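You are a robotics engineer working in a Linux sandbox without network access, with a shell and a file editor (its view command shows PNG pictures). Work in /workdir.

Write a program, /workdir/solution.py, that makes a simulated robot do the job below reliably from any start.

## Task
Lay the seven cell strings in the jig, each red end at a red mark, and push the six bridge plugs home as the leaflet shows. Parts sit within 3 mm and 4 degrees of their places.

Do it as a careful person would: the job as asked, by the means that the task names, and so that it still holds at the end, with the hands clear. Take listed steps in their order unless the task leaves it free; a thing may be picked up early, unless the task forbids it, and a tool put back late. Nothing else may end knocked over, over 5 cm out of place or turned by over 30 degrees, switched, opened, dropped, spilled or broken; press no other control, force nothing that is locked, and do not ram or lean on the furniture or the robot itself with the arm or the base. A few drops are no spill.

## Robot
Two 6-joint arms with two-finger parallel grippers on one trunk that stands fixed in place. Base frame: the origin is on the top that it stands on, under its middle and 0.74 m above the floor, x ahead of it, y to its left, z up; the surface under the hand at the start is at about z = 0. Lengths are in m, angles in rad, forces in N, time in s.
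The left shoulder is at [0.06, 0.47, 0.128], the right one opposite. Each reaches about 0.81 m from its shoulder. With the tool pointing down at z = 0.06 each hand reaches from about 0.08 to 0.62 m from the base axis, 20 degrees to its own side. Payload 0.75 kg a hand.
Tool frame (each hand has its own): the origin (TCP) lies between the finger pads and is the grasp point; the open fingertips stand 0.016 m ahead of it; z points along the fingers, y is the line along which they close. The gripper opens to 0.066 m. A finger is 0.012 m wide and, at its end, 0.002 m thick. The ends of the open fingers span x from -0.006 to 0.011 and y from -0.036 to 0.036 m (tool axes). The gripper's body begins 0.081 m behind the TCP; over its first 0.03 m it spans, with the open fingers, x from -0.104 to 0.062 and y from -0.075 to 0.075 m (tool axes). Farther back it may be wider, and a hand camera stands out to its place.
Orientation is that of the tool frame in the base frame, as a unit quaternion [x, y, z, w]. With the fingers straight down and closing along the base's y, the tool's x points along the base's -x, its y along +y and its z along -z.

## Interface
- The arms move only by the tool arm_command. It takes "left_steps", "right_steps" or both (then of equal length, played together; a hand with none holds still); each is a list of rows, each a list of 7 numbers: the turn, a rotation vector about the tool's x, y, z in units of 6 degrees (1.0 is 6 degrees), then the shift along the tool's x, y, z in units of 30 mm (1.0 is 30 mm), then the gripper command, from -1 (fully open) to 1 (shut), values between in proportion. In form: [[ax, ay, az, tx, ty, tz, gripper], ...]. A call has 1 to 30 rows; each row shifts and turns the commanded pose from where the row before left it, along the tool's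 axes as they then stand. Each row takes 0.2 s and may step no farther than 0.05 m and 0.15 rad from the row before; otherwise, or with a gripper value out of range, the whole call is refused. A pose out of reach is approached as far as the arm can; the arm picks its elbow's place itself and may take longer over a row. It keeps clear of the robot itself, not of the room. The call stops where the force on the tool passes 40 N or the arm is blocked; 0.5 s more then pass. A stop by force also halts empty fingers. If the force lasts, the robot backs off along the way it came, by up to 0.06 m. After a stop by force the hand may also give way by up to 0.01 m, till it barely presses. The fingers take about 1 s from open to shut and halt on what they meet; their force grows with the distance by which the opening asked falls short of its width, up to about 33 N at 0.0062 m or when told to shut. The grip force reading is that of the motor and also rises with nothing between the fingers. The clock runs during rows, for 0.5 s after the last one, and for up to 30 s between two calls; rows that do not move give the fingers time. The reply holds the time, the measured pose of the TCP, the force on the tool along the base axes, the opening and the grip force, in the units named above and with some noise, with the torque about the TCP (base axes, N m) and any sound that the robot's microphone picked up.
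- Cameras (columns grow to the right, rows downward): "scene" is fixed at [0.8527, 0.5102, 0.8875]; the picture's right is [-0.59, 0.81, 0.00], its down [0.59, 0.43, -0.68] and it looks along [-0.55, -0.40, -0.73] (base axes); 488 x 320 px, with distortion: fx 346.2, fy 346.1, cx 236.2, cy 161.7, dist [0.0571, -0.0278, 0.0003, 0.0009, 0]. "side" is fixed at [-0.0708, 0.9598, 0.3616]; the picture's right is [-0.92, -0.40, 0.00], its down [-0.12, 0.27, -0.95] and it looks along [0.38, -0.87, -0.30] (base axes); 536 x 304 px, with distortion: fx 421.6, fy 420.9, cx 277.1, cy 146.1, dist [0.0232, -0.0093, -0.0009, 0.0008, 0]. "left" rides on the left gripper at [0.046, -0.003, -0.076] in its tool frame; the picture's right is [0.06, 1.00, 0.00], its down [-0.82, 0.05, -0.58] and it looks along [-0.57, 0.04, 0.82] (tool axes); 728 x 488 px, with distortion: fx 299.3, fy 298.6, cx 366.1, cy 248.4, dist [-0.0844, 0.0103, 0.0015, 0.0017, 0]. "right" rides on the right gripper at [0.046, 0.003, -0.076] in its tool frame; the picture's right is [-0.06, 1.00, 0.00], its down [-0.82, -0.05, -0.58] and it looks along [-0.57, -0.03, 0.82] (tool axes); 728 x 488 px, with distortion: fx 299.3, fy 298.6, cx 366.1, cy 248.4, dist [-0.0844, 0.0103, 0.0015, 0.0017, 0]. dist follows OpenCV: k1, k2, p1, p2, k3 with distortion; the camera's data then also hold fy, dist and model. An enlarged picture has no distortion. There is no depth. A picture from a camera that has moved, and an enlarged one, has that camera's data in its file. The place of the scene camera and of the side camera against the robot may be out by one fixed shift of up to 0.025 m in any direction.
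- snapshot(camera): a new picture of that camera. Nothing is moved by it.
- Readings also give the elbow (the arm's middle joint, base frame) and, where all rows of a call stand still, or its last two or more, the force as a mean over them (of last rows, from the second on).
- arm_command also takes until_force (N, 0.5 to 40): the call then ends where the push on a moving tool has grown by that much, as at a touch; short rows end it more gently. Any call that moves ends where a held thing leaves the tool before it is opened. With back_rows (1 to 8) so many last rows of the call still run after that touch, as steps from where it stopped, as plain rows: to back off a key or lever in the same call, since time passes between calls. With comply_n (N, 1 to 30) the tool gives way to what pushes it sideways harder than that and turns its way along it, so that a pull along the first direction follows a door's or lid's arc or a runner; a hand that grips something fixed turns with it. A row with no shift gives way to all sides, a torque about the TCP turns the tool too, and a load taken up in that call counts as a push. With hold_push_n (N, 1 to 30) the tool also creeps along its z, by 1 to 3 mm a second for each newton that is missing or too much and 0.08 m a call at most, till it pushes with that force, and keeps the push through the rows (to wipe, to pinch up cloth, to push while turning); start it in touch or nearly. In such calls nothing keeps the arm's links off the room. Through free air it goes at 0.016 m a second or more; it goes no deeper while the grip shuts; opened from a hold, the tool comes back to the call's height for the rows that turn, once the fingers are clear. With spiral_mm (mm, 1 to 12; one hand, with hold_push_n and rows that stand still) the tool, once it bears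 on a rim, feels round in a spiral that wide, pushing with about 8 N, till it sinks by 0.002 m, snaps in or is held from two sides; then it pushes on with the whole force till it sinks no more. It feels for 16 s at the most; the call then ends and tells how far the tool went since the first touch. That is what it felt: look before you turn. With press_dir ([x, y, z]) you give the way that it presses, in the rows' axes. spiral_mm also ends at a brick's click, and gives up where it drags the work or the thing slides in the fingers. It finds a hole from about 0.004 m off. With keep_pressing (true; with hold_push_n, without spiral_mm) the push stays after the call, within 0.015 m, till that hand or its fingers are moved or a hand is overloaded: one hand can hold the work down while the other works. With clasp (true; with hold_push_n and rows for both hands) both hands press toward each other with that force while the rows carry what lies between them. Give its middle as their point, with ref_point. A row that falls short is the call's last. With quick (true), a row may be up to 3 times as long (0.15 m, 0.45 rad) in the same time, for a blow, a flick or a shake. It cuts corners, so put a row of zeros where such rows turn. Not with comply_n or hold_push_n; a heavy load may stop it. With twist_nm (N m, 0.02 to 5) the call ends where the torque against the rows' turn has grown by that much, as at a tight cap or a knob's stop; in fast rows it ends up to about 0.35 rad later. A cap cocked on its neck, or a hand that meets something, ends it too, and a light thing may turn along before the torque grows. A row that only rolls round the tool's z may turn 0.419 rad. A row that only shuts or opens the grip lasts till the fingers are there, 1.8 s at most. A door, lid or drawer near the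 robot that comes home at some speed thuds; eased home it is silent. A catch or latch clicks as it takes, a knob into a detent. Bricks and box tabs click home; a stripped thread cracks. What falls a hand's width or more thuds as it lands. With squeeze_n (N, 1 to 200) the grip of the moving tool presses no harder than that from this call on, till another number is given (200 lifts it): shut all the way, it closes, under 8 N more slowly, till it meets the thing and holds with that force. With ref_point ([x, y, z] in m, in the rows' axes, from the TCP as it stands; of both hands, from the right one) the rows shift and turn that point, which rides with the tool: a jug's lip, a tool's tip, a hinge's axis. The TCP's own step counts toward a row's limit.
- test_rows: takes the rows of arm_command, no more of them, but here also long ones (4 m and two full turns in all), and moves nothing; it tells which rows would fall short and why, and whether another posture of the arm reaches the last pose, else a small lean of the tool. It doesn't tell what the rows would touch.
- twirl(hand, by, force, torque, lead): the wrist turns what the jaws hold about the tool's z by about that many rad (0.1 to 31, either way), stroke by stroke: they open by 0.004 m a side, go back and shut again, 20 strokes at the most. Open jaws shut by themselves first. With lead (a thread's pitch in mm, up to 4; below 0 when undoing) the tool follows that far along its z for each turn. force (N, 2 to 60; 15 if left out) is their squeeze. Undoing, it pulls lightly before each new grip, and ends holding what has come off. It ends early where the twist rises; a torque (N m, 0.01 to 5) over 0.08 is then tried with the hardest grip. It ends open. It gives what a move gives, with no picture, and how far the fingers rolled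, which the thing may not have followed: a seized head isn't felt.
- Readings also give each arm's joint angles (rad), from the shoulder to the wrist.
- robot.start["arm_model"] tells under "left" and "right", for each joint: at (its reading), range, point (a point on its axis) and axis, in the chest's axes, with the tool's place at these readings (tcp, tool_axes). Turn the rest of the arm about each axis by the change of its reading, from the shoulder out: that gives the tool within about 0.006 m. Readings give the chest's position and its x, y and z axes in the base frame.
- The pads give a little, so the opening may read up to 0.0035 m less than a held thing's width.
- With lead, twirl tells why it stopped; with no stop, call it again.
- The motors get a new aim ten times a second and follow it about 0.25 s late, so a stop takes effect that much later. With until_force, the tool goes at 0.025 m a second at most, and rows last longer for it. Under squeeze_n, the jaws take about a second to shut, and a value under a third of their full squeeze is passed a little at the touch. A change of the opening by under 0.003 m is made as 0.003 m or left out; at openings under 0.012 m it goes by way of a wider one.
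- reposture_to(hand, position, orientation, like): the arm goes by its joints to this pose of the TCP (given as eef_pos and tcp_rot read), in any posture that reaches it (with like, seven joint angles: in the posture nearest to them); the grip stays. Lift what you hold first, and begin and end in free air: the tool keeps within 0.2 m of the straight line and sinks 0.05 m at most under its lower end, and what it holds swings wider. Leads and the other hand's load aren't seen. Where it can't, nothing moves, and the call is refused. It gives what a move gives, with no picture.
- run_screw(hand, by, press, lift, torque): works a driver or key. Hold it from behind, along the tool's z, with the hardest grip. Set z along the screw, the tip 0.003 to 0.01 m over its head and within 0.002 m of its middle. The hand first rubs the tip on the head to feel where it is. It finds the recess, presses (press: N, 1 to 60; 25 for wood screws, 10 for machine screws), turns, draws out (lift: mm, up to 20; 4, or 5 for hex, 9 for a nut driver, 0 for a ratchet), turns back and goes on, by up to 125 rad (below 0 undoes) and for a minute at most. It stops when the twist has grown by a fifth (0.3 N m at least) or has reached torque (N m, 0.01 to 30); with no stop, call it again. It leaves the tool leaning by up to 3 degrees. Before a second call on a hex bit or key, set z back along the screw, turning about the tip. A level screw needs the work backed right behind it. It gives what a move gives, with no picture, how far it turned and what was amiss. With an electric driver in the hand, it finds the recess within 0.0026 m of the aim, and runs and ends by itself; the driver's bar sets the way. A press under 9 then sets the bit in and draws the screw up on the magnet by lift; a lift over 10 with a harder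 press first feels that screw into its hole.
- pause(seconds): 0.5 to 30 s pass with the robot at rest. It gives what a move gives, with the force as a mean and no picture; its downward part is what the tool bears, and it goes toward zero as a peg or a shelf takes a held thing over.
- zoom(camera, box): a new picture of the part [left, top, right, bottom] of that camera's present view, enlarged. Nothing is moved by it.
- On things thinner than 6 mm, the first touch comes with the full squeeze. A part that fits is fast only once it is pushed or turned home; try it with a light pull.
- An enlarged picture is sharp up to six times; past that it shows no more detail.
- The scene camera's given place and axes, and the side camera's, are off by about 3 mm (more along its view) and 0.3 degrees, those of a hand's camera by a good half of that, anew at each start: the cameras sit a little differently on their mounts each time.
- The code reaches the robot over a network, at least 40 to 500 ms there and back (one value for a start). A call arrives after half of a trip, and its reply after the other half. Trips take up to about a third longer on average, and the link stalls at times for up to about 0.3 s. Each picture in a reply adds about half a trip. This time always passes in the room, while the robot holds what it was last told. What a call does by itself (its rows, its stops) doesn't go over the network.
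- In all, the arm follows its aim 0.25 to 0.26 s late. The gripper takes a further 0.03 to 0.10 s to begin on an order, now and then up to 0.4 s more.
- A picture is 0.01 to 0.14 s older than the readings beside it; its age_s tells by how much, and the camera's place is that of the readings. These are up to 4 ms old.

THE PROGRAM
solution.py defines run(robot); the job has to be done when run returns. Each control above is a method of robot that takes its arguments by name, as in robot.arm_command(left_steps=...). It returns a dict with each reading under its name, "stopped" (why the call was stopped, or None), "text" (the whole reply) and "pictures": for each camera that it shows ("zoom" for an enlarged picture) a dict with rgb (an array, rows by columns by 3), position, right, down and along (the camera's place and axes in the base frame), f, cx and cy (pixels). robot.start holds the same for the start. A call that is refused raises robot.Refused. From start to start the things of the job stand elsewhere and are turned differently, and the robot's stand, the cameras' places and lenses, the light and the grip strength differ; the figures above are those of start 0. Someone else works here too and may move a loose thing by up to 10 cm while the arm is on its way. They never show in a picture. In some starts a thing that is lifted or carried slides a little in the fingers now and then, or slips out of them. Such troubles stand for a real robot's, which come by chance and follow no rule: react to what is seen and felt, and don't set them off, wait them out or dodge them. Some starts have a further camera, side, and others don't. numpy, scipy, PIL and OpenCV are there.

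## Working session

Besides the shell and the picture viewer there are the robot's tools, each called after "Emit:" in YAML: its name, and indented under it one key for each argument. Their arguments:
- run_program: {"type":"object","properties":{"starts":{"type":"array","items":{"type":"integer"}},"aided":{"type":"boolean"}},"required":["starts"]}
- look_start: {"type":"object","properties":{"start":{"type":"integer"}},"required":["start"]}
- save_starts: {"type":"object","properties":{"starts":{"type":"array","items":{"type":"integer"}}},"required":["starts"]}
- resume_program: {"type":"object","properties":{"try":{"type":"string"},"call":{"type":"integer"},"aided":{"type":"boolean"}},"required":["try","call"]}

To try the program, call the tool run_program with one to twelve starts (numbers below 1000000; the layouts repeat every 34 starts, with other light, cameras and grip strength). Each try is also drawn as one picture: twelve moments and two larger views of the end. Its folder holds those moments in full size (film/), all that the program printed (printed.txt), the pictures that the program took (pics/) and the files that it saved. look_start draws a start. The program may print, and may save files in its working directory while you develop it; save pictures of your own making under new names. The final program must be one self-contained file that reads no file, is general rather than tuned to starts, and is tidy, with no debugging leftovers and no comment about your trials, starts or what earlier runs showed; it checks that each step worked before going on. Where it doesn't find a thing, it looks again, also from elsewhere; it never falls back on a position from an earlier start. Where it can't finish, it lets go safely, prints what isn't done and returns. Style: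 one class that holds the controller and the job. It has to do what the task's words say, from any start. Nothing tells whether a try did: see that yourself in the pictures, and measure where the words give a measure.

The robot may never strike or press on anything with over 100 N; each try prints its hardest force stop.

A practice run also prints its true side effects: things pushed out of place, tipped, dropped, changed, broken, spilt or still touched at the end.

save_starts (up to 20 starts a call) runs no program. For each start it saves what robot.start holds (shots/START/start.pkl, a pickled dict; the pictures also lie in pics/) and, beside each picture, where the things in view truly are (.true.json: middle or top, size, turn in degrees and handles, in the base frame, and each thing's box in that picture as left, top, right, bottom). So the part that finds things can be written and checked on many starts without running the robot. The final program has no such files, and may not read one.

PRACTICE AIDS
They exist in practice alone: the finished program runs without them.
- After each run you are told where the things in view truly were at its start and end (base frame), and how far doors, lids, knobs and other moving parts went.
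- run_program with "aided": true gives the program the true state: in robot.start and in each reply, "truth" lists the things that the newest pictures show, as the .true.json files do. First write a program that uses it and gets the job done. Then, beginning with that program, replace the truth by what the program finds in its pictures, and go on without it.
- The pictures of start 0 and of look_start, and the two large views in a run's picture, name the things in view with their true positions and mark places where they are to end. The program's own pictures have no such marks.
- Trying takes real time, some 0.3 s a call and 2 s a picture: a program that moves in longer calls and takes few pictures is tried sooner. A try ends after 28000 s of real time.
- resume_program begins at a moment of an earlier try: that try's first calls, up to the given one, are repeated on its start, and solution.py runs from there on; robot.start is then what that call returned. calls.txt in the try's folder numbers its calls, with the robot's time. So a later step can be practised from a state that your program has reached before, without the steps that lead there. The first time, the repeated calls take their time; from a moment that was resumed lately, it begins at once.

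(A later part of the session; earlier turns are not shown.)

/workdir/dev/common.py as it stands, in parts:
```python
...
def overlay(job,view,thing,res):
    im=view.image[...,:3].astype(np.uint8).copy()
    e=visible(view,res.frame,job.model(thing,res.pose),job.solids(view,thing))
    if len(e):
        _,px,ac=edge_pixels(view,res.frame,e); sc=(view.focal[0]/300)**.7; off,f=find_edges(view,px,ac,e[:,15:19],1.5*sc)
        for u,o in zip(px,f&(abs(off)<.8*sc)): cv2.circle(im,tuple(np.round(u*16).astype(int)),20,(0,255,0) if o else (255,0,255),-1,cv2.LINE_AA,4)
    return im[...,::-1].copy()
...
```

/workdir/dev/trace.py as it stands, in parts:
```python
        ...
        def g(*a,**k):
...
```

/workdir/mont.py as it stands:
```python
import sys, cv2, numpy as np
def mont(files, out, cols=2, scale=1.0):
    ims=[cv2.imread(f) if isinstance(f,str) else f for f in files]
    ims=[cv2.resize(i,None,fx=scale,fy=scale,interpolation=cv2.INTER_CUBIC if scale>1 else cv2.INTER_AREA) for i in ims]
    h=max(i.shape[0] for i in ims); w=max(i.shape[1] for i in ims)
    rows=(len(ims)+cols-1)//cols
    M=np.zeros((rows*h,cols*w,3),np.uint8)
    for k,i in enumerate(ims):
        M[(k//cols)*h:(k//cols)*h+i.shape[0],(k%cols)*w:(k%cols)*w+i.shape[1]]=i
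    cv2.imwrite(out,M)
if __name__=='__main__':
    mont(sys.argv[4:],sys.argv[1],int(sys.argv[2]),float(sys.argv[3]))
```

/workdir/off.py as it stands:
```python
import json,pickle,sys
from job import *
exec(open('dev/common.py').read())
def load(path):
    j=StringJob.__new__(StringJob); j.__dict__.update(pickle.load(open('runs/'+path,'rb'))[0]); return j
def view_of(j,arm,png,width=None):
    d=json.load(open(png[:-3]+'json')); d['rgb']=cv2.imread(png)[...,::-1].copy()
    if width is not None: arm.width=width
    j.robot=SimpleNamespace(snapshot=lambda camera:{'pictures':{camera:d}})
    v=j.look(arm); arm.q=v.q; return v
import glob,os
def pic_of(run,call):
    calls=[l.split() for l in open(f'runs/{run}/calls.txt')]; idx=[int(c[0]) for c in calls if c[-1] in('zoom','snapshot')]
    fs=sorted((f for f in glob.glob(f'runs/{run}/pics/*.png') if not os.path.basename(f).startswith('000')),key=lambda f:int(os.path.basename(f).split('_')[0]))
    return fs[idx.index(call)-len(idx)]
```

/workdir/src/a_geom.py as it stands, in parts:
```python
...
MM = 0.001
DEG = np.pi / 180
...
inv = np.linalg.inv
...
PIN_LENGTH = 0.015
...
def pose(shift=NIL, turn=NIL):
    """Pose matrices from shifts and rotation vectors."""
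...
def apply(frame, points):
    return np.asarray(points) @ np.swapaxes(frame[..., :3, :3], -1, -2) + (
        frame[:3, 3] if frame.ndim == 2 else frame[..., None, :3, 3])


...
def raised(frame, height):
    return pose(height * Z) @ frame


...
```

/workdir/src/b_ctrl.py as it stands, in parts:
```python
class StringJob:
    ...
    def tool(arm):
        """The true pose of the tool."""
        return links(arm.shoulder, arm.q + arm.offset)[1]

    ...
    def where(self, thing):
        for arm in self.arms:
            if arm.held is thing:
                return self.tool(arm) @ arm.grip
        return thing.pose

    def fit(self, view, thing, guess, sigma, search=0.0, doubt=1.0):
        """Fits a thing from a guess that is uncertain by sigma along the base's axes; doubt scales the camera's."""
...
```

View /workdir/v/m.png

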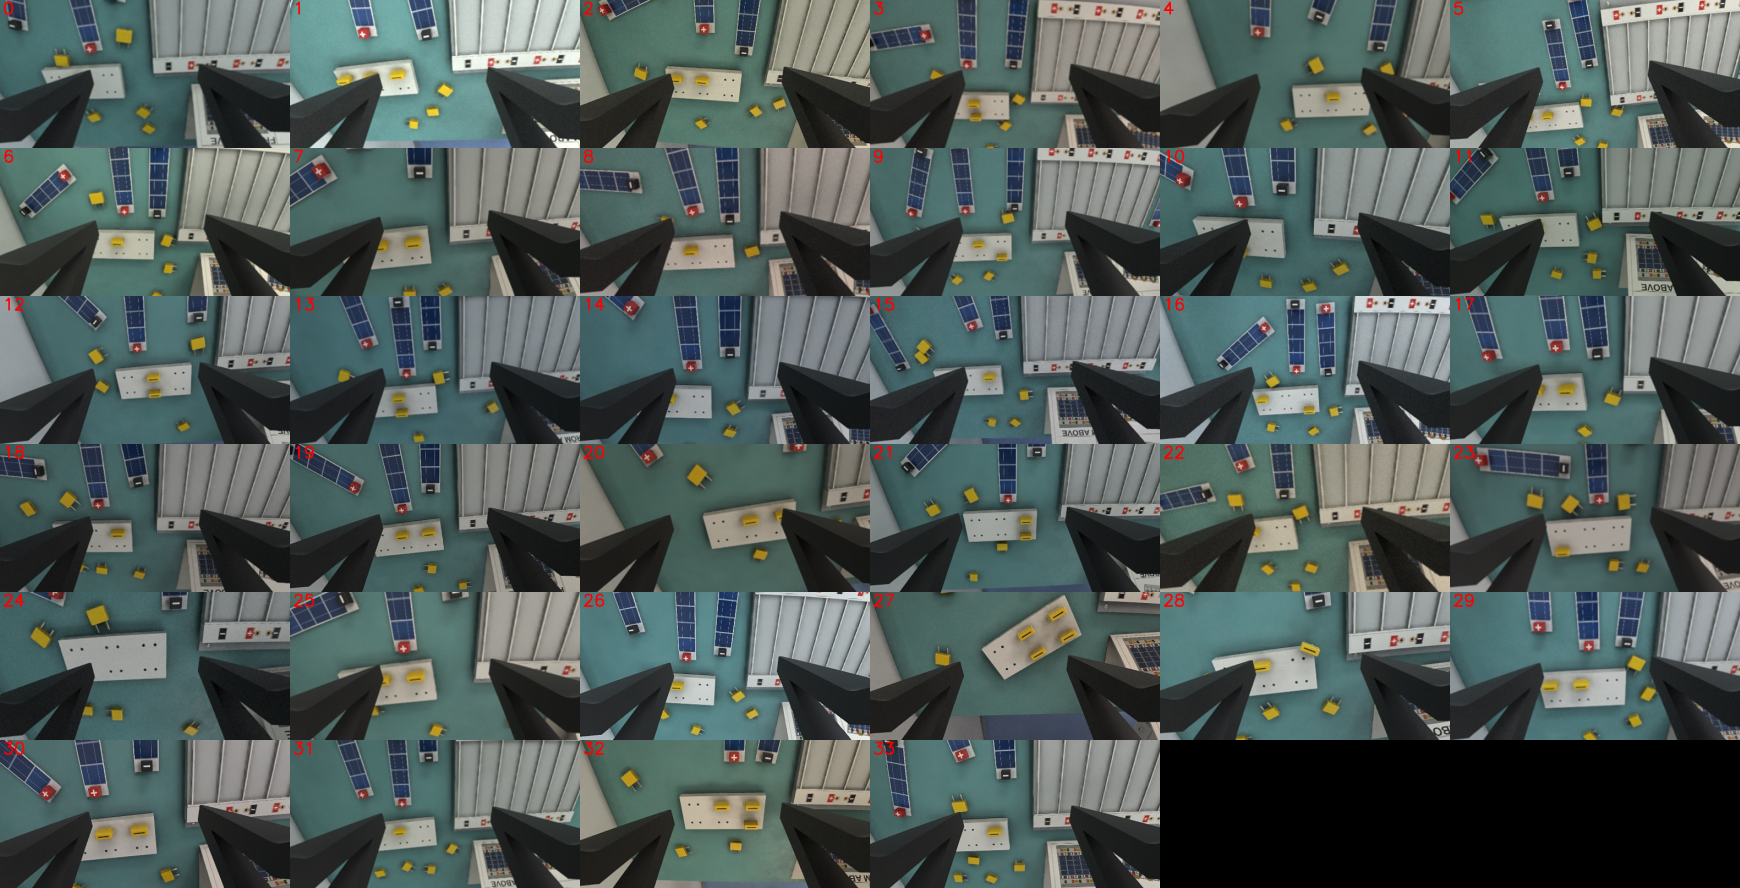

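Emit:
run_program:
  starts: [1,8]

```text
start 1: the program ran to its end; ended at 2078 s after 1141 calls; force stops 0; side effects: none; picture: runs/028_start1/film.png
truly, at the start (base frame, m): short cell string middle [0.323, 0.459, 0.011], turned 88.0 degrees; short cell string middle [0.314, 0.376, 0.011], turned 96.0 degrees; short cell string middle [0.235, 0.296, 0.011], turned 88.0 degrees; short cell string middle [0.194, 0.222, 0.011], turned -87.0 degrees; short cell string middle [0.279, -0.216, 0.011], turned 96.0 degrees; short cell string middle [0.262, -0.32, 0.011], turned -96.0 degrees; short cell string middle [0.262, -0.488, 0.011], turned -141.0 degrees; bridge plug middle [0.422, -0.277, 0.027], turned -89.0 degrees; bridge plug middle [0.566, -0.222, 0.006], turned -86.0 degrees; bridge plug middle [0.423, -0.339, 0.027], turned -89.0 degrees; bridge plug middle [0.494, -0.189, 0.006], turned -131.0 degrees; bridge plug middle [0.425, -0.401, 0.027], turned -89.0 degrees; bridge plug middle [0.606, -0.293, 0.006], turned 167.0 degrees; leaflet middle [0.57, 0.183, 0.133], turned -89.0 degrees; bridge plug holder middle [0.445, -0.339, 0.011], turned -89.0 degrees
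truly, at the end (base frame, m): short cell string middle [0.309, 0.137, 0.029], turned 90.0 degrees; short cell string middle [0.311, 0.002, 0.029], turned -90.0 degrees; short cell string middle [0.31, 0.092, 0.029], turned -90.0 degrees; short cell string middle [0.309, 0.046, 0.029], turned 90.0 degrees; short cell string middle [0.31, -0.043, 0.029], turned 90.0 degrees; short cell string middle [0.309, -0.134, 0.029], turned 90.0 degrees; short cell string middle [0.31, -0.088, 0.029], turned -90.0 degrees; bridge plug middle [0.206, -0.111, 0.028], turned -90.0 degrees; bridge plug middle [0.414, 0.115, 0.028], turned 90.0 degrees; bridge plug middle [0.414, 0.025, 0.028], turned -90.0 degrees; bridge plug middle [0.206, -0.021, 0.028], turned -90.0 degrees; bridge plug middle [0.414, -0.066, 0.028], turned -90.0 degrees; bridge plug middle [0.206, 0.07, 0.028], turned -90.0 degrees; bridge plug holder middle [0.445, -0.339, 0.011], turned -89.0 degrees; leaflet middle [0.57, 0.183, 0.133], turned -89.0 degrees
All strings are laid and all plugs are home.
{'survey': 1, 'fill': 13, 'pick': 21, 'put': 25, 'insert': 13, 'push_home': 8, 'inspect': 1} 344 pics

start 8: the program ran to its end; ended at 2079 s after 1301 calls; force stops 3, the hardest at 40 N; side effects: none; picture: runs/028_start8/film.png
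truly, at the start (base frame, m): short cell string middle [0.269, 0.443, 0.011], turned -120.0 degrees; short cell string middle [0.347, 0.333, 0.011], turned 87.0 degrees; short cell string middle [0.357, 0.242, 0.011], turned -84.0 degrees; short cell string middle [0.364, 0.17, 0.011], turned -93.0 degrees; short cell string middle [0.347, -0.271, 0.011], turned 88.0 degrees; short cell string middle [0.322, -0.353, 0.011], turned -85.0 degrees; short cell string middle [0.318, -0.526, 0.011], turned 169.0 degrees; bridge plug middle [0.512, -0.229, 0.006], turned -74.0 degrees; bridge plug middle [0.681, -0.257, 0.006], turned 164.0 degrees; bridge plug middle [0.478, -0.363, 0.027], turned -90.0 degrees; bridge plug middle [0.696, -0.344, 0.006], turned 94.0 degrees; bridge plug middle [0.421, -0.419, 0.006], turned 157.0 degrees; bridge plug middle [0.689, -0.44, 0.006], turned -26.0 degrees; bridge plug holder middle [0.5, -0.363, 0.011], turned -90.0 degrees; leaflet middle [0.62, 0.024, 0.133], turned -87.0 degrees
truly, at the end (base frame, m): short cell string middle [0.361, 0.042, 0.029], turned -90.0 degrees; short cell string middle [0.36, -0.003, 0.029], turned 90.0 degrees; short cell string middle [0.36, 0.086, 0.029], turned 90.0 degrees; short cell string middle [0.36, -0.048, 0.029], turned -90.0 degrees; short cell string middle [0.36, -0.093, 0.029], turned 90.0 degrees; short cell string middle [0.359, -0.184, 0.029], turned 90.0 degrees; short cell string middle [0.36, -0.137, 0.029], turned -90.0 degrees; bridge plug middle [0.256, -0.161, 0.028], turned -90.0 degrees; bridge plug middle [0.256, 0.019, 0.028], turned -90.0 degrees; bridge plug middle [0.464, -0.116, 0.028], turned -90.0 degrees; bridge plug middle [0.256, -0.071, 0.028],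 turned -90.0 degrees; bridge plug middle [0.464, 0.065, 0.028], turned 90.0 degrees; bridge plug middle [0.464, -0.026, 0.028], turned 90.0 degrees; bridge plug holder middle [0.5, -0.363, 0.011], turned -90.0 degrees
All strings are laid and all plugs are home.
{'survey': 1, 'fill': 13, 'pick': 20, 'put': 21, 'insert': 8, 'push_home': 27, 'inspect': 1, 'examine': 1} 296 pics
```

```bash
cd /workdir && sed -n '/== bridge plug 1/,$p' runs/028_start1/trace.txt | grep -v "measure ->" | sed 's/play_rows -> //; s/sight_pins -> //' | cut -c1-150 | head -230
```

```text
 558.9  fill == bridge plug 1
 558.9   pick right [ 433.6 -402.    22. ] > [416.7 -64.8  32.4] lean 20 cost 0.00 bridge plug 1
 583.9   pick -> True w 0.0289
 583.9   put right [ 432.3 -400.9   53.7] > [416.7 -64.8  32.4] lean 20 cost 0.00 bridge plug 1
 589.7    insert 
 589.7     [ 0.3 -1.1 16.6] rot [ 0.   0.2 -0. ] F [0.3 1.  4. ]
 598.1     [ 1.1 -0.6  3.8] rot [-0.3 -0.2 -0.2] F [ 5.9  6.5 -3.1]
 607.4     [-0.2 -0.4  2.5] rot [-0.3 -0.1 -0. ] F [-4.9 -7.1  0.5]
 610.2     [ 0. -0. -5.] rot [ 0.2 -0.1 -0.3] F [-6.2 -6.8  5. ]
 610.2    insert -> True
 616.7    sits -> False [-1.9 -0.5 12.7 -1.1 -6.5 -0.6]
 616.7   push_home 
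 634.8    press right lean 0.4
 636.5    f 3 tip [ 0.4  0.4 -0.6] rot [ 0.1 -0.1 -0. ] F [3.9 3.  7.2] 
 638.3    f 6 tip [ 0.3 -0.3 -1.8] rot [-0.  -0.1  0. ] F [1.7 0.9 9.7] 
 640.0    f 9 tip [ 1.4 -1.4 -5.4] rot [-0.4  0.1 -0.1] F [-5.2 -4.1  7.6] 
 641.8    f 12 tip [ 2.1 -0.5 -7.7] rot [-0.2 -0.1 -0.1] F [ 4.6  5.  15.8] 
 643.5    f 15 tip [  2.4  -0.5 -12.4] rot [-0.4 -0.1 -0.1] F [-2.2 -2.6 13.8] heard: snap
 648.8    sits -> False [-0.9 -0.8  2.6 -2.5 -0.5 -1. ]
 648.8   push_home 
 666.5    press right lean 0.7
 668.2    f 3 tip [-0.1 -0.1 -1.8] rot [ 0.  -0.   0.2] F [7.6 7.3 8.6] 
 670.0    f 6 tip [ 0.   0.  -2.1] rot [ 0.1 -0.1  0.2] F [ 2.2  1.6 10.5] 
 671.6    f 9 tip [-0.  -0.1 -2.7] rot [ 0.1 -0.1  0.5] F [ 4.6  4.  15.2] 
 673.4    f 12 tip [-0.  -0.1 -2.7] rot [ 0.1 -0.1  0.5] F [ 4.4  4.  17.2] 
 675.1    f 15 tip [ 0.3 -0.3 -2.2] rot [ 0.1 -0.2  0.5] F [-5.5 -4.7 16.5] 
 676.8    f 18 tip [ 0.3 -0.3 -2.2] rot [ 0.1 -0.2  0.5] F [-6.1 -5.9 18.3] 
 678.5    f 21 tip [-0.7  0.2 -2.9] rot [-0.1 -0.1  0.6] F [-6.8 -6.3 21.2] 
 680.2    f 24 tip [-0.3  0.2 -2.5] rot [ 0.1 -0.3  0.6] F [ 1.2  1.  27.7] 
 682.0    f 27 tip [-0.  -0.  -2.5] rot [-0.  -0.4  0.6] F [-2.7 -1.  28.3] 
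 687.4    sits -> True [-0.2 -0.4 -0.1 -0.2  0.4 -0.1]
 687.4   push_home 
 709.6    settle -> True off [1.4 0.8 0.9]
 711.5    press right lean 0.2
 713.3    f 3 tip [0.3 0.3 0. ] rot [ 0.1 -0.1 -0.1] F [ 5.2  6.  10.5] 
 715.0    f 6 tip [-0.3 -0.3 -1.1] rot [-0.1  0.1 -0.2] F [-6.  -5.2  8.3] 
 716.7    f 9 tip [ 0.1  0.1 -0.5] rot [-0.   0.  -0.2] F [-6.  -3.7 12.1] 
 718.4    f 12 tip [ 0.5 -0.4 -0. ] rot [ 0.1  0.1 -0.3] F [-0.3  0.9 15.6] 
 720.1    f 15 tip [ 0.4 -0.5 -0.6] rot [ 0.1  0.1 -0.3] F [ 1.8  4.2 19.9] 
 721.9    f 18 tip [ 0.4 -0.5 -0.6] rot [ 0.1  0.1 -0.3] F [ 2.2  3.3 23.8] 
 723.6    f 21 tip [ 0.  -0.3 -1.2] rot [ 0.1  0.2 -0.3] F [ 7.1  6.9 28.7] 
 725.3    f 24 tip [ 0.4  0.1 -0.6] rot [ 0.2  0.1 -0.3] F [ 7.8  8.5 30.9] 
 727.0    f 27 tip [ 0.2 -0.1 -0.4] rot [ 0.3  0.1 -0.3] F [-0.4  0.5 30.7] 
 732.4    sits -> True [ 0.4 -0.2  0.4  0.  -0.7  0.1]
 732.4  fill == bridge plug 2
 732.4   pick right [ 429.4 -341.1   22. ] > [415.6  25.2  32.4] lean 20 cost 0.31 bridge plug 2
 753.1   pick -> True w 0.0289
 753.1   put right [ 429.9 -340.    53.8] > [415.6  25.2  32.4] lean 20 cost 0.31 bridge plug 2
 759.0    insert 
 759.0     [ 1.7  0.5 18. ] rot [-0.3  0.  -0.4] F [5.8 8.3 2.9]
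 764.0     [ 0.5 -0.3  1.6] rot [-0.  -0.2 -0. ] F [11.5 18.2  1.2]
 766.6     [ 0.1  0.2 -4.4] rot [ 0.1  0.2 -0.1] F [-2.3 -2.1  4.7]
 766.6    insert -> True
 773.3    sits -> False [-2.1 -0.2 13.  -1.2 -6.6 -0.6]
 773.3   push_home 
 796.4    settle -> True off [0.5 0.5 1.7]
 798.1    press left lean 0.8
 799.8    f 3 tip [-0.4  1.2 -5. ] rot [ 0.4  0.2 -0. ] F [-3.4  4.8  4. ] 
 801.5    f 6 tip [ 1.   0.9 -9.7] rot [ 0.4 -0.1 -0. ] F [ 3.5 -2.5  7.8] 
 803.2    f 9 tip [  1.4   0.7 -12.6] rot [ 0.4 -0.2  0.1] F [-5.6 10.4  9.4] 
 805.0    f 12 tip [  1.9   0.8 -17.1] rot [ 0.4 -0.3  0.2] F [ 2.6 -1.7 13.5] heard: snap
 810.1    sits -> True [-0.8  0.7  2.2 -0.2 -0.5 -0.1]
 810.1  fill == bridge plug 3
 810.1   pick right [ 577.2 -227.     5.6] > [81.5 63.5  6. ] lean -50 cost 2.93 None
 834.1   pick -> True w 0.0289
 834.1   put right [ 572.7 -221.5   36.4] > [81.5 63.5  6. ] lean -50 cost 2.70 None
 858.3    lower -> [-1.5  1.   1.2 -0.4 -0.1 -0.6]
 864.1   pick left [81.6 61.9  4.5] > [414.6 115.2  32.4] lean -42 cost 0.53 bridge plug 3
 896.2   pick -> True w 0.0289
 896.2   put left [83.9 65.1 40.6] > [414.6 115.2  32.4] lean -42 cost 0.06 bridge plug 3
 903.2    insert 
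 903.2     [-3.3  0.5 15.5] rot [-0.3  0.4  0.4] F [ 1.1 -1.9  4.3]
 911.7     [-1.3  0.1  0.9] rot [ 0.1 -0.4 -0.2] F [-3.   3.2  3. ]
 911.7     [-1.3  0.   0.9] rot [ 0.3 -0.4 -0.2] F [-3.   3.2  3. ]
 911.7     [-1.2  0.   0.9] rot [ 0.3 -0.4 -0.2] F [-3.   3.2  3. ]
 915.8     [-0.6  0.3 -4. ] rot [ 0.   0.1 -0. ] F [-1.7  1.5  8.9]
 915.8    insert -> True
 923.5    sits -> False [-0.7  0.  12.  -0.4 -9.5  0.1]
 923.5   push_home 
 947.7    press left lean 0.2
 949.4    f 3 tip [-0.2  0.2  0. ] rot [0. 0. 0.] F [-4.5  3.9  4.5] 
 951.1    f 6 tip [ 0.   0.2 -1. ] rot [ 0.1  0.  -0. ] F [1.3 0.1 9.8] 
 952.8    f 9 tip [-0.2  0.5 -1.3] rot [ 0.2  0.1 -0.1] F [ 2.  -1.6 12.2] 
 954.5    f 12 tip [ 0.7  0.8 -5.4] rot [ 0.4  0.  -0.2] F [ 4.2 -2.  12.2] 
 956.3    f 15 tip [ 1.7  0.6 -7.3] rot [ 0.1 -0.1 -0.2] F [ 4.4 -1.6 16.2] 
 958.0    f 18 tip [  1.7   1.2 -12.4] rot [ 0.3 -0.1 -0.2] F [ 8.6 -7.3 17.5] heard: snap
 963.2    sits -> True [-0.7  0.7  1.7  0.1 -0.6  0. ]
 963.2  fill == bridge plug 4
 963.2   pick right [ 427.6 -278.4   22. ] > [ 209.2 -112.2   32.4] lean 20 cost 0.00 bridge plug 4
 980.4   pick -> True w 0.0289
 980.4   put right [ 427.7 -278.2   55.1] > [ 209.2 -112.2   32.4] lean 20 cost 0.00 bridge plug 4
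 985.5    insert 
 985.5     [ 2.3 -2.1 16. ] rot [-0.4 -0.7 -0.4] F [-0.7  0.6  3.8]
 995.8     settle -> True off [0.4 2.3 2.6]
 995.8     [0.7 3.3 4.6] rot [0.9 0.6 0.4] F [ 1.8  3.8 -3.3]
 998.2     [-0.  -0.6  1.6] rot [-0.2 -0.1  0.3] F [1.9 1.5 3.1]
1001.0     [-0.1  0.4 -4.4] rot [ 0.1 -0.3 -0. ] F [-3.2 -2.6  6.9]
1001.0    insert -> True
1007.7    sits -> False [ 1.9  0.2 11.9 -0.   6.8 -0. ]
1007.7   push_home 
1025.8    press right lean 0.3
1027.5    f 3 tip [-0.2 -0.4 -1.7] rot [-0.2  0.1 -0. ] F [0.4 2.6 5.6] 
1029.2    f 6 tip [-0.9 -1.1 -3.6] rot [-0.1  0.2 -0.1] F [-0.6  2.6  9.9] 
1030.9    f 9 tip [-1.5 -1.1 -7.1] rot [-0.4  0.5 -0.2] F [-0.2  1.7 11.1] 
1032.7    f 12 tip [ -2.5  -1.5 -10.1] rot [-0.7  0.5 -0.1] F [-1.9 -0.4 13.4] 
1034.4    f 15 tip [ -2.5  -1.4 -13.9] rot [-0.6  0.4 -0.1] F [-0.4  4.2 16.9] heard: snap
1039.8    sits -> True [-0.  -0.2 -0.2  0.   0.7  0.1]
1039.8  fill == bridge plug 5
1039.8   pick right [ 502.8 -192.     5.9] > [208.1 -22.2  32.4] lean -50 cost 2.70 bridge plug 5
1044.6   pick -> False w 0.0458
1044.6   pick right [ 500.9 -190.     4.6] > [ 98.5 -71.5   6. ] lean 110 cost 2.67 None
1074.3   pick -> True w 0.0289
1074.3   put right [ 501.5 -191.4   35.9] > [ 98.5 -71.5   6. ] lean 110 cost 2.27 None
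1092.6    lower -> [ 0.7  0.4  0.4 -0.1 -0.1  0. ]
1098.3   pick right [ 98.4 -72.1   5.3] > [208.1 -22.2  32.4] lean -42 cost 0.52 bridge plug 5
1131.2   pick -> True w 0.0289
1131.2   put right [ 93.8 -69.4  42.4] > [208.1 -22.2  32.4] lean -42 cost 0.04 bridge plug 5
1139.0    insert 
1139.0     [ 0.3 -1.4 14.3] rot [-0.6  0.2  0.2] F [0.6 1.2 3.4]
1145.8     [-0.   0.   1.1] rot [ 0.3 -0.4 -0.3] F [1.1 0.5 2.7]
1148.5     [-0.2  1.4 -2. ] rot [-0.  -0.1  0.1] F [-6.  -8.4  4.1]
1151.1     [ 0.2  1.8 -2. ] rot [ 0.3  1.  -0.4] F [ 5.6  5.7 12.5]
1153.7     [ 0.7 -0.  -1.9] rot [ 0.8 -0.3 -0.1] F [ 8.8 11.6  2.1]
1156.3     [ 0.6 -0.1 -2.1] rot [ 0.8 -0.4 -0.1] F [-2.8 -5.6  9.4]
1159.1     [ 0.5 -0.2 -2.1] rot [ 0.8 -0.3 -0. ] F [ 2.3  0.8 11.7]
1161.9     [ 0.5 -0.2 -2.1] rot [ 0.6 -0.3 -0. ] F [ 4.1  3.5 13. ]
1173.0     settle -> True off [ 0.  -1.4 -2.6]
1173.0     [-1.3 -1.1 -0.3] rot [-0.1  0.4 -0.5] F [-1.  -3.2  2. ]
1182.3     settle -> True off [-0.2 -0.7  1.9]
1182.3     [-0.3 -0.5  3.6] rot [ 0.  -0.   0.1] F [ 5.7  8.6 -1.8]
1185.1     [-0.1 -0.1 -2. ] rot [-0.1 -0.  -0. ] F [-3.2 -4.4  7.7]
1187.6     [ 0.   0.2 -2.1] rot [-0.1  0.1  0.3] F [ 1.   0.3 10.1]
1190.2     [ 0.   0.3 -2.1] rot [0.1 0.2 0. ] F [0.3 0.2 9.8]
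1192.8     [-0.   0.1 -2. ] rot [ 0.3  0.4 -0.1] F [-5.4 -9.   9.9]
1195.4     [-0.   0.2 -2. ] rot [ 0.5  0.6 -0.4] F [ 6.9  5.7 12.5]
1198.2     [-0.1  0.2 -2. ] rot [ 0.3  0.7 -0.3] F [ 5.3  2.7 12.5]
1207.7     [0.1 0.2 1.2] rot [ 0.5 -0.  -0.3] F [-3.  -3.5 -0.3]
1210.5     [ 0.8  1.3 -2. ] rot [ 0.4 -0.1  0.2] F [-4.9 -8.9  4.9]
1213.1     [ 0.4  1.1 -2.1] rot [ 0.7 -0.  -0. ] F [3.8 2.8 8.8]
1215.7     [ 0.5  1.3 -2. ] rot [ 1.2  0.1 -0.6] F [1.5 1.5 7.9]
1218.3     [-1.7 -1.3 -5.5] rot [ 1.1  0.  -0.6] F [3.  4.2 4.4]
1220.8     [-1.9 -1.  -5.9] rot [0.4 0.4 0.1] F [ -7.6 -10.    2.8]
1223.5     [-1.9 -1.2 -6.3] rot [-0.1  0.5 -0. ] F [-7.8 -9.8  4.9]
1226.0    insert -> False
1228.3   put right [209.1 -25.1  68.9] > [208.1 -22.2  32.4] lean -42 cost 0.55 bridge plug 5
1238.1    insert 
1238.1     [ 2.9 -0.8 15.3] rot [-2.4 -0.   0.1] F [0.2 0.2 2.7]
1246.9     [-5.5  0.7  1.8] rot [ 0.8 -0.6 -0.1] F [ 0.7 10.8 -2.8]
1256.3     [ 2.2 -1.   1.1] rot [ 0.1  0.1 -0.3] F [-0.8  0.7  2.5]
1265.6     [-5.   2.1  1.1] rot [-0.1 -0.   0.3] F [-0.2 -6.6  1.1]
1268.4     [-3.9  2.1 -4.2] rot [-0.5  0.   0.8] F [-2.5  1.2  6.9]
1271.1     [-4.   2.5 -5.2] rot [-0.7  0.   0.5] F [-3.8  4.   6. ]
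1274.0     [-4.4  1.6 -8.6] rot [-0.1 -0.3  1.7] F [-4.1 -0.3  6.2]
1277.0     [-4.   1.8 -8. ] rot [-0.7 -0.3  1.8] F [-2.3  8.8 -8.4]
1280.2     [-4.   1.6 -8. ] rot [-0.7 -0.4  2.1] F [-4.3 11.8 -6. ]
1284.8    insert -> False
1287.1   put right [206.3 -20.9  55.7] > [208.1 -22.2  32.4] lean -42 cost 0.76 bridge plug 5
1297.2    insert 
1297.2     [ 1.5 -0.1 14.4] rot [ 0.4  0.  -0.4] F [1.  1.6 2.6]
1303.9     [-0.7  0.2  1.1] rot [-0.1 -0.1  0.2] F [-4.3 -6.4  0.6]
1306.8     [-1.  -0.1 -2.6] rot [ 0.1 -0.2  0.3] F [-2.9 -7.7  7.6]
1309.4     [-1.  -0.5 -2.9] rot [-0.2  0.1  0.4] F [-3.9 -5.   8.2]
1309.4    insert -> True
1316.0    sits -> False [ 0.4  0.2 12.   0.2  9.5  0. ]
1316.0   push_home 
1326.1    press right lean 0.2
1327.8    f 3 tip [-1.2 -0.5 -0.8] rot [-0.2  0.1  0.1] F [ 0.5 -0.9  6.2] 
1329.5    f 6 tip [-2.1 -0.4 -4.3] rot [-0.2  0.2  0.1] F [-1.  -2.   4.7] 
1331.2    f 9 tip [-3.5 -0.5 -6.6] rot [-0.4  0.4  0.2] F [-1.  -1.8 11.6] 
1332.9    f 12 tip [-3.5 -0.4 -8.1] rot [-0.4  0.4  0.2] F [-0.7 -1.4 15.2] 
1334.7    f 15 tip [ -3.6  -0.7 -11.5] rot [-0.4  0.4  0.2] F [-2.  -3.8 15.1] heard: snap
1340.2    sits -> True [-0.1 -0.4 -0.3 -0.5  0.4 -0.1]
1340.2  fill == bridge plug 6
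1340.2   pick right [ 604.3 -290.9    6.1] > [98.5 91.5  6. ] lean -115 cost 2.89 None
1365.4   pick -> True w 0.0289
1365.4   put right [ 609.  -294.    36.4] > [98.5 91.5  6. ] lean -112 cost 2.34 None
1391.5    lower -> [ 0.1 -1.8  1.4  0.1  0.4 -0. ]
1397.8   pick left [96.2 91.2  6.1] > [207.1  67.7  32.4] lean -42 cost 0.51 bridge plug 6
1421.8   pick -> True w 0.0289
1421.8   put left [98.3 93.1 40.2] > [207.1  67.7  32.4] lean -42 cost 0.06 bridge plug 6
1429.7    insert 
1429.7     [ 0.8  1.7 14.8] rot [ 0.8 -0.1 -0.1] F [ 0.1 -1.7  3.5]
1439.9     settle -> True off [-0.5  0.3  1.8]
1439.9     [-0.1  0.4  3.6] rot [ 0.  -0.  -0.2] F [ 1.4 -0.1 -4.2]
1442.7     [-1.7  0.  -0.2] rot [-0.2  0.6 -0.1] F [-2.3  4.8 11.9]
1445.3     [-1.7 -0.2 -0.5] rot [-0.6  0.6 -0.1] F [-4.   8.1 11.9]
1448.1     [-0.8 -1.3 -0.6] rot [-0.7  0.6 -0.5] F [-7.4  8.8 10.8]
1450.9     [-0.5 -1.4 -0.5] rot [-1.1  0.9  0.1] F [-1.  -1.3 13.7]
1453.7     [-0.6 -1.3 -0.4] rot [-0.9  1.2  0.1] F [-1.4 -1.3 12.6]
1456.6     [-0.4 -1.6 -0.4] rot [-1.3  1.1 -0. ] F [ 1.3 -4.9 13.1]
1460.7     [0.4 0.6 0.8] rot [ 0.5  0.1 -0.1] F [1.3 0.1 2. ]
1463.3     [ 0.1  0.5 -1.7] rot [-0.5  0.7  0.4] F [ 2.8  1.3 11.8]
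1465.9     [ 0.8  1.4 -4.9] rot [ 0.   0.1 -0.4] F [-5.4  8.4  5.9]
1468.5     [ 1.   1.4 -8.1] rot [0.5 0.  0.1] F [ 4.6 -0.3  5.1]
1471.1     [ 1.   1.3 -8.2] rot [0.4 0.1 0. ] F [-3.  10.5  4.6]
1473.7     [ 1.1  1.1 -8.4] rot [0.2 0.  0.3] F [-4.  14.3  4.9]
1476.3     [ 1.1  1.3 -8.1] rot [ 0.5 -0.   0.3] F [-2.6 13.6  6.1]
1487.3     [ 1.3 -0.7  2.9] rot [-0.2 -0.2 -0.2] F [ 1.6 -1.9 -5.5]
1494.8     [0.1 0.6 1.2] rot [-0.  -0.2 -0.2] F [-6.2  9.9  1.3]
1497.6     [-0.5 -1.4 -0.5] rot [-1.   0.2  0.2] F [ 3.  -0.4 12.4]
1500.4     [-0.4 -1.3 -0.4] rot [-0.9  0.2  0.3] F [-1.3  1.5 10.9]
1503.2     [-0.4 -1.3 -0.5] rot [-0.8  0.2  0.2] F [-0.3  2.2 13.1]
1506.0     [-0.5 -1.4 -0.5] rot [-1.2  0.3  0.1] F [-0.1 -1.2 12.5]
1508.8     [-0.3 -1.4 -0.4] rot [-1.2  0.8  0.3] F [ 4.  -6.1 13.9]
1511.7     [-0.3 -1.1 -0.2] rot [-1.9  1.1  0.5] F [-1.8 -0.1 13.9]
1514.1    insert -> False
1516.4   put left [211.8  70.6  67.2] > [207.1  67.7  32.4] lean -42 cost 0.43 bridge plug 6
1526.4    insert 
1526.4     [-0.3 -0.2 14.9] rot [-0.8 -0.6  0.8] F [-0.3 -0.9  3.7]
1533.1     [-3.1  0.9  0.7] rot [ 0.3 -0.2 -0. ] F [-0.3 -6.6 -2.8]
1535.5     [-1.5  0.5  1.3] rot [-0.1 -0.  -0.2] F [-0.5 10.   1.4]
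1535.5     [-1.5  0.4  1.3] rot [-0.2  0.  -0.1] F [-0.5 10.   1.4]
1539.0     [ 0.8 -2.  -1. ] rot [ 1.1  0.6 -0.2] F [-1.8 -0.6 12.4]
1541.6     [ 1.1 -2.  -1.2] rot [ 0.8  0.8 -0.2] F [-3.1 -3.2 12.6]
1544.3     [ 0.8 -2.1 -0.8] rot [ 0.8  1.  -0.4] F [ 2.7 -5.  10.3]
1547.1     [ 0.9 -2.2 -1.1] rot [ 1.1  1.4 -0.7] F [ 2.1 -5.9 11. ]
1549.9     [ 0.8 -1.8 -1.1] rot [ 0.9  1.6 -0.8] F [ 1.  -9.6 10.4]
1552.9     [-2.   1.6 -3.3] rot [ 1.1  0.9 -0.4] F [  2.1 -12.9  -0.4]
1562.4     [-1.1 -0.   1.3] rot [-0.1 -0.2  0.1] F [  0.7 -10.3  -3. ]
1562.4     [-1.2 -0.   1.4] rot [-0.1 -0.2  0.1] F [  0.7 -10.3  -3. ]
1562.4     [-1.3  0.2  1.3] rot [-0.1 -0.1 -0. ] F [  0.7 -10.3  -3. ]
1566.5     [-1.3  1.  -2.2] rot [0.5 0.6 0. ] F [-1.2  0.7  9.3]
1569.1     [-1.2  0.7 -2.1] rot [ 0.1  0.7 -0. ] F [-3.4 12.   9.3]
1571.7     [-1.1  0.9 -2. ] rot [-0.5  0.4  0.1] F [-5.3 15.1 13.5]
1574.3     [-1.2  0.9 -2.3] rot [-0.6 -0.1  0.3] F [-6.6 15.  15.9]
1577.0     [-1.3  1.  -2.2] rot [-0.7 -1.2  0.4] F [-7.9  4.9 17.3]
1579.9     [-1.3  1.  -2.2] rot [-0.4 -4.5  0. ] F [-8.4  8.4 18.9]
1591.4     [0.2 0.8 3.9] rot [-1.4  0.7  0.7] F [-2.   0.5 -6. ]
1593.6     [-1.5  2.3 -1.2] rot [-1.3  0.4  0.7] F [-2.  -1.4  5.5]
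1596.2     [-1.   2.2 -1.1] rot [-1.6  0.4  0.9] F [-3.9  4.   7.2]
```

```bash
cd /workdir && cat >> off.py <<'E'
def pic_at(run,time):
    calls=[l.split() for l in open(f'runs/{run}/calls.txt')]
    c=min((c for c in calls if c[-1] in('zoom','snapshot')),key=lambda c:abs(float(c[1])-time)+.001*int(c[0]))
    return pic_of(run,int(c[0]))
def both(j,v,*pairs):
    im=v.image[...,2::-1].astype(np.uint8)
    for t,r in pairs:
        o=overlay(j,v,t,r); im=np.where((o!=v.image[...,2::-1]).any(2)[...,None],o,im)
    return im
E
ls runs/028_start1/pics | wc -l; ls runs/028_start1/pics | sort -n | tail -3; grep -c "zoom\|snapshot" runs/028_start1/calls.txt; grep "zoom" runs/028_start1/calls.txt | awk '$2>1180 && $2<1200'; ls runs/028_start1
```

```text
696
1207_zoom.png
1208_zoom.json
1208_zoom.png
344
603 1182.7 s zoom
605 1185.5 s zoom
607 1188.0 s zoom
609 1190.6 s zoom
611 1193.2 s zoom
613 1195.8 s zoom
615 1198.6 s zoom
calls.txt
film
film.png
pics
printed.txt
solution.py
start.pkl
state.pkl
trace.txt
```

```bash
cd /workdir && cat > t_pin.py <<'E'
from off import *
from mont import mont
np.set_printoptions(precision=1)
j=load('028_start1/state.pkl'); ims=[]
for tm,arm,gi,lean,h in ((610.6,'right',0,20,10),(617,'right',0,None,12),(649.2,'right',0,None,0),(1188,'right',4,-42,15),(1223.9,'right',4,-42,10),(1451.3,'left',5,-42,15)):
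    a=getattr(j,arm); G=[g for g in j.goals if g.kind=='plug']; t=[t for t in j.things if t.goal is G[gi]][0]
    v=view_of(j,a,pic_at('028_start1',tm),.0289 if lean else .046)
    keep=t.pose; hide=[x for x in j.things if x.goal and x.kind=='plug' and G.index(x.goal)>gi]
    for x in hide: x.lost=True
    t.pose=raised(keep,h*MM)
    if lean: a.held=t; a.grip=inv(j.tool(a))@t.pose
    r=j.fit(v,t,j.where(t),np.repeat([.003,.05],3),.007)
    for k in range(3): r=j.fit(v,t,r.pose,np.repeat([.003,.05],3))
    if lean: a.grip=a.mount@r.frame
    else: t.pose=r.pose
    J=j.fit(v,j.jig,j.jig.pose,np.full(6,1e-4),.004)
    home=J.pose@G[gi].place
    print(tm,'plug',round(r.share,2),r.count,'jig',round(J.share,2),J.count,'jig moved',(home-j.jig.pose@G[gi].place)[:3,3]*1e3,'tips',(apply(r.pose,-PIN_LENGTH*Z)-home[:3,3])*1e3,'tilt',r.pose[:2,2]/DEG)
    ims.append(both(j,v,(t,r),(j.jig,J))); a.held=None; t.pose=keep
    for x in hide: x.lost=False
mont(ims,'v/m.png',2,1)
E
python3 t_pin.py
```

```text
610.6 plug 0.92 44 jig 0.94 49 jig moved [-0.6 -0.  -1.3] tips [ 0. -0. -5.] tilt [-0.3 -0.2]
617 plug 0.97 60 jig 1.0 70 jig moved [-0.2 -0.2 -1.1] tips [-0.2 -0.8 -2.2] tilt [-6.5  0.9]
649.2 plug 0.84 52 jig 1.0 58 jig moved [-0.3 -1.  -2.4] tips [ -0.8  -1.5 -12.4] tilt [-0.5  2.5]
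1188 plug 1.0 40 jig 0.0 0 jig moved [ 0.  0. -0.] tips [ 0.   0.2 -2.1] tilt [-0.1 -0.1]
1223.9 plug 0.88 35 jig 0.0 0 jig moved [0. 0. 0.] tips [-1.9 -1.2 -6.3] tilt [0.4 0.2]
1451.3 plug 0.88 35 jig 0.0 0 jig moved [ 0.  0. -0.] tips [-0.5 -1.4 -0.5] tilt [0.9 0.9]
```

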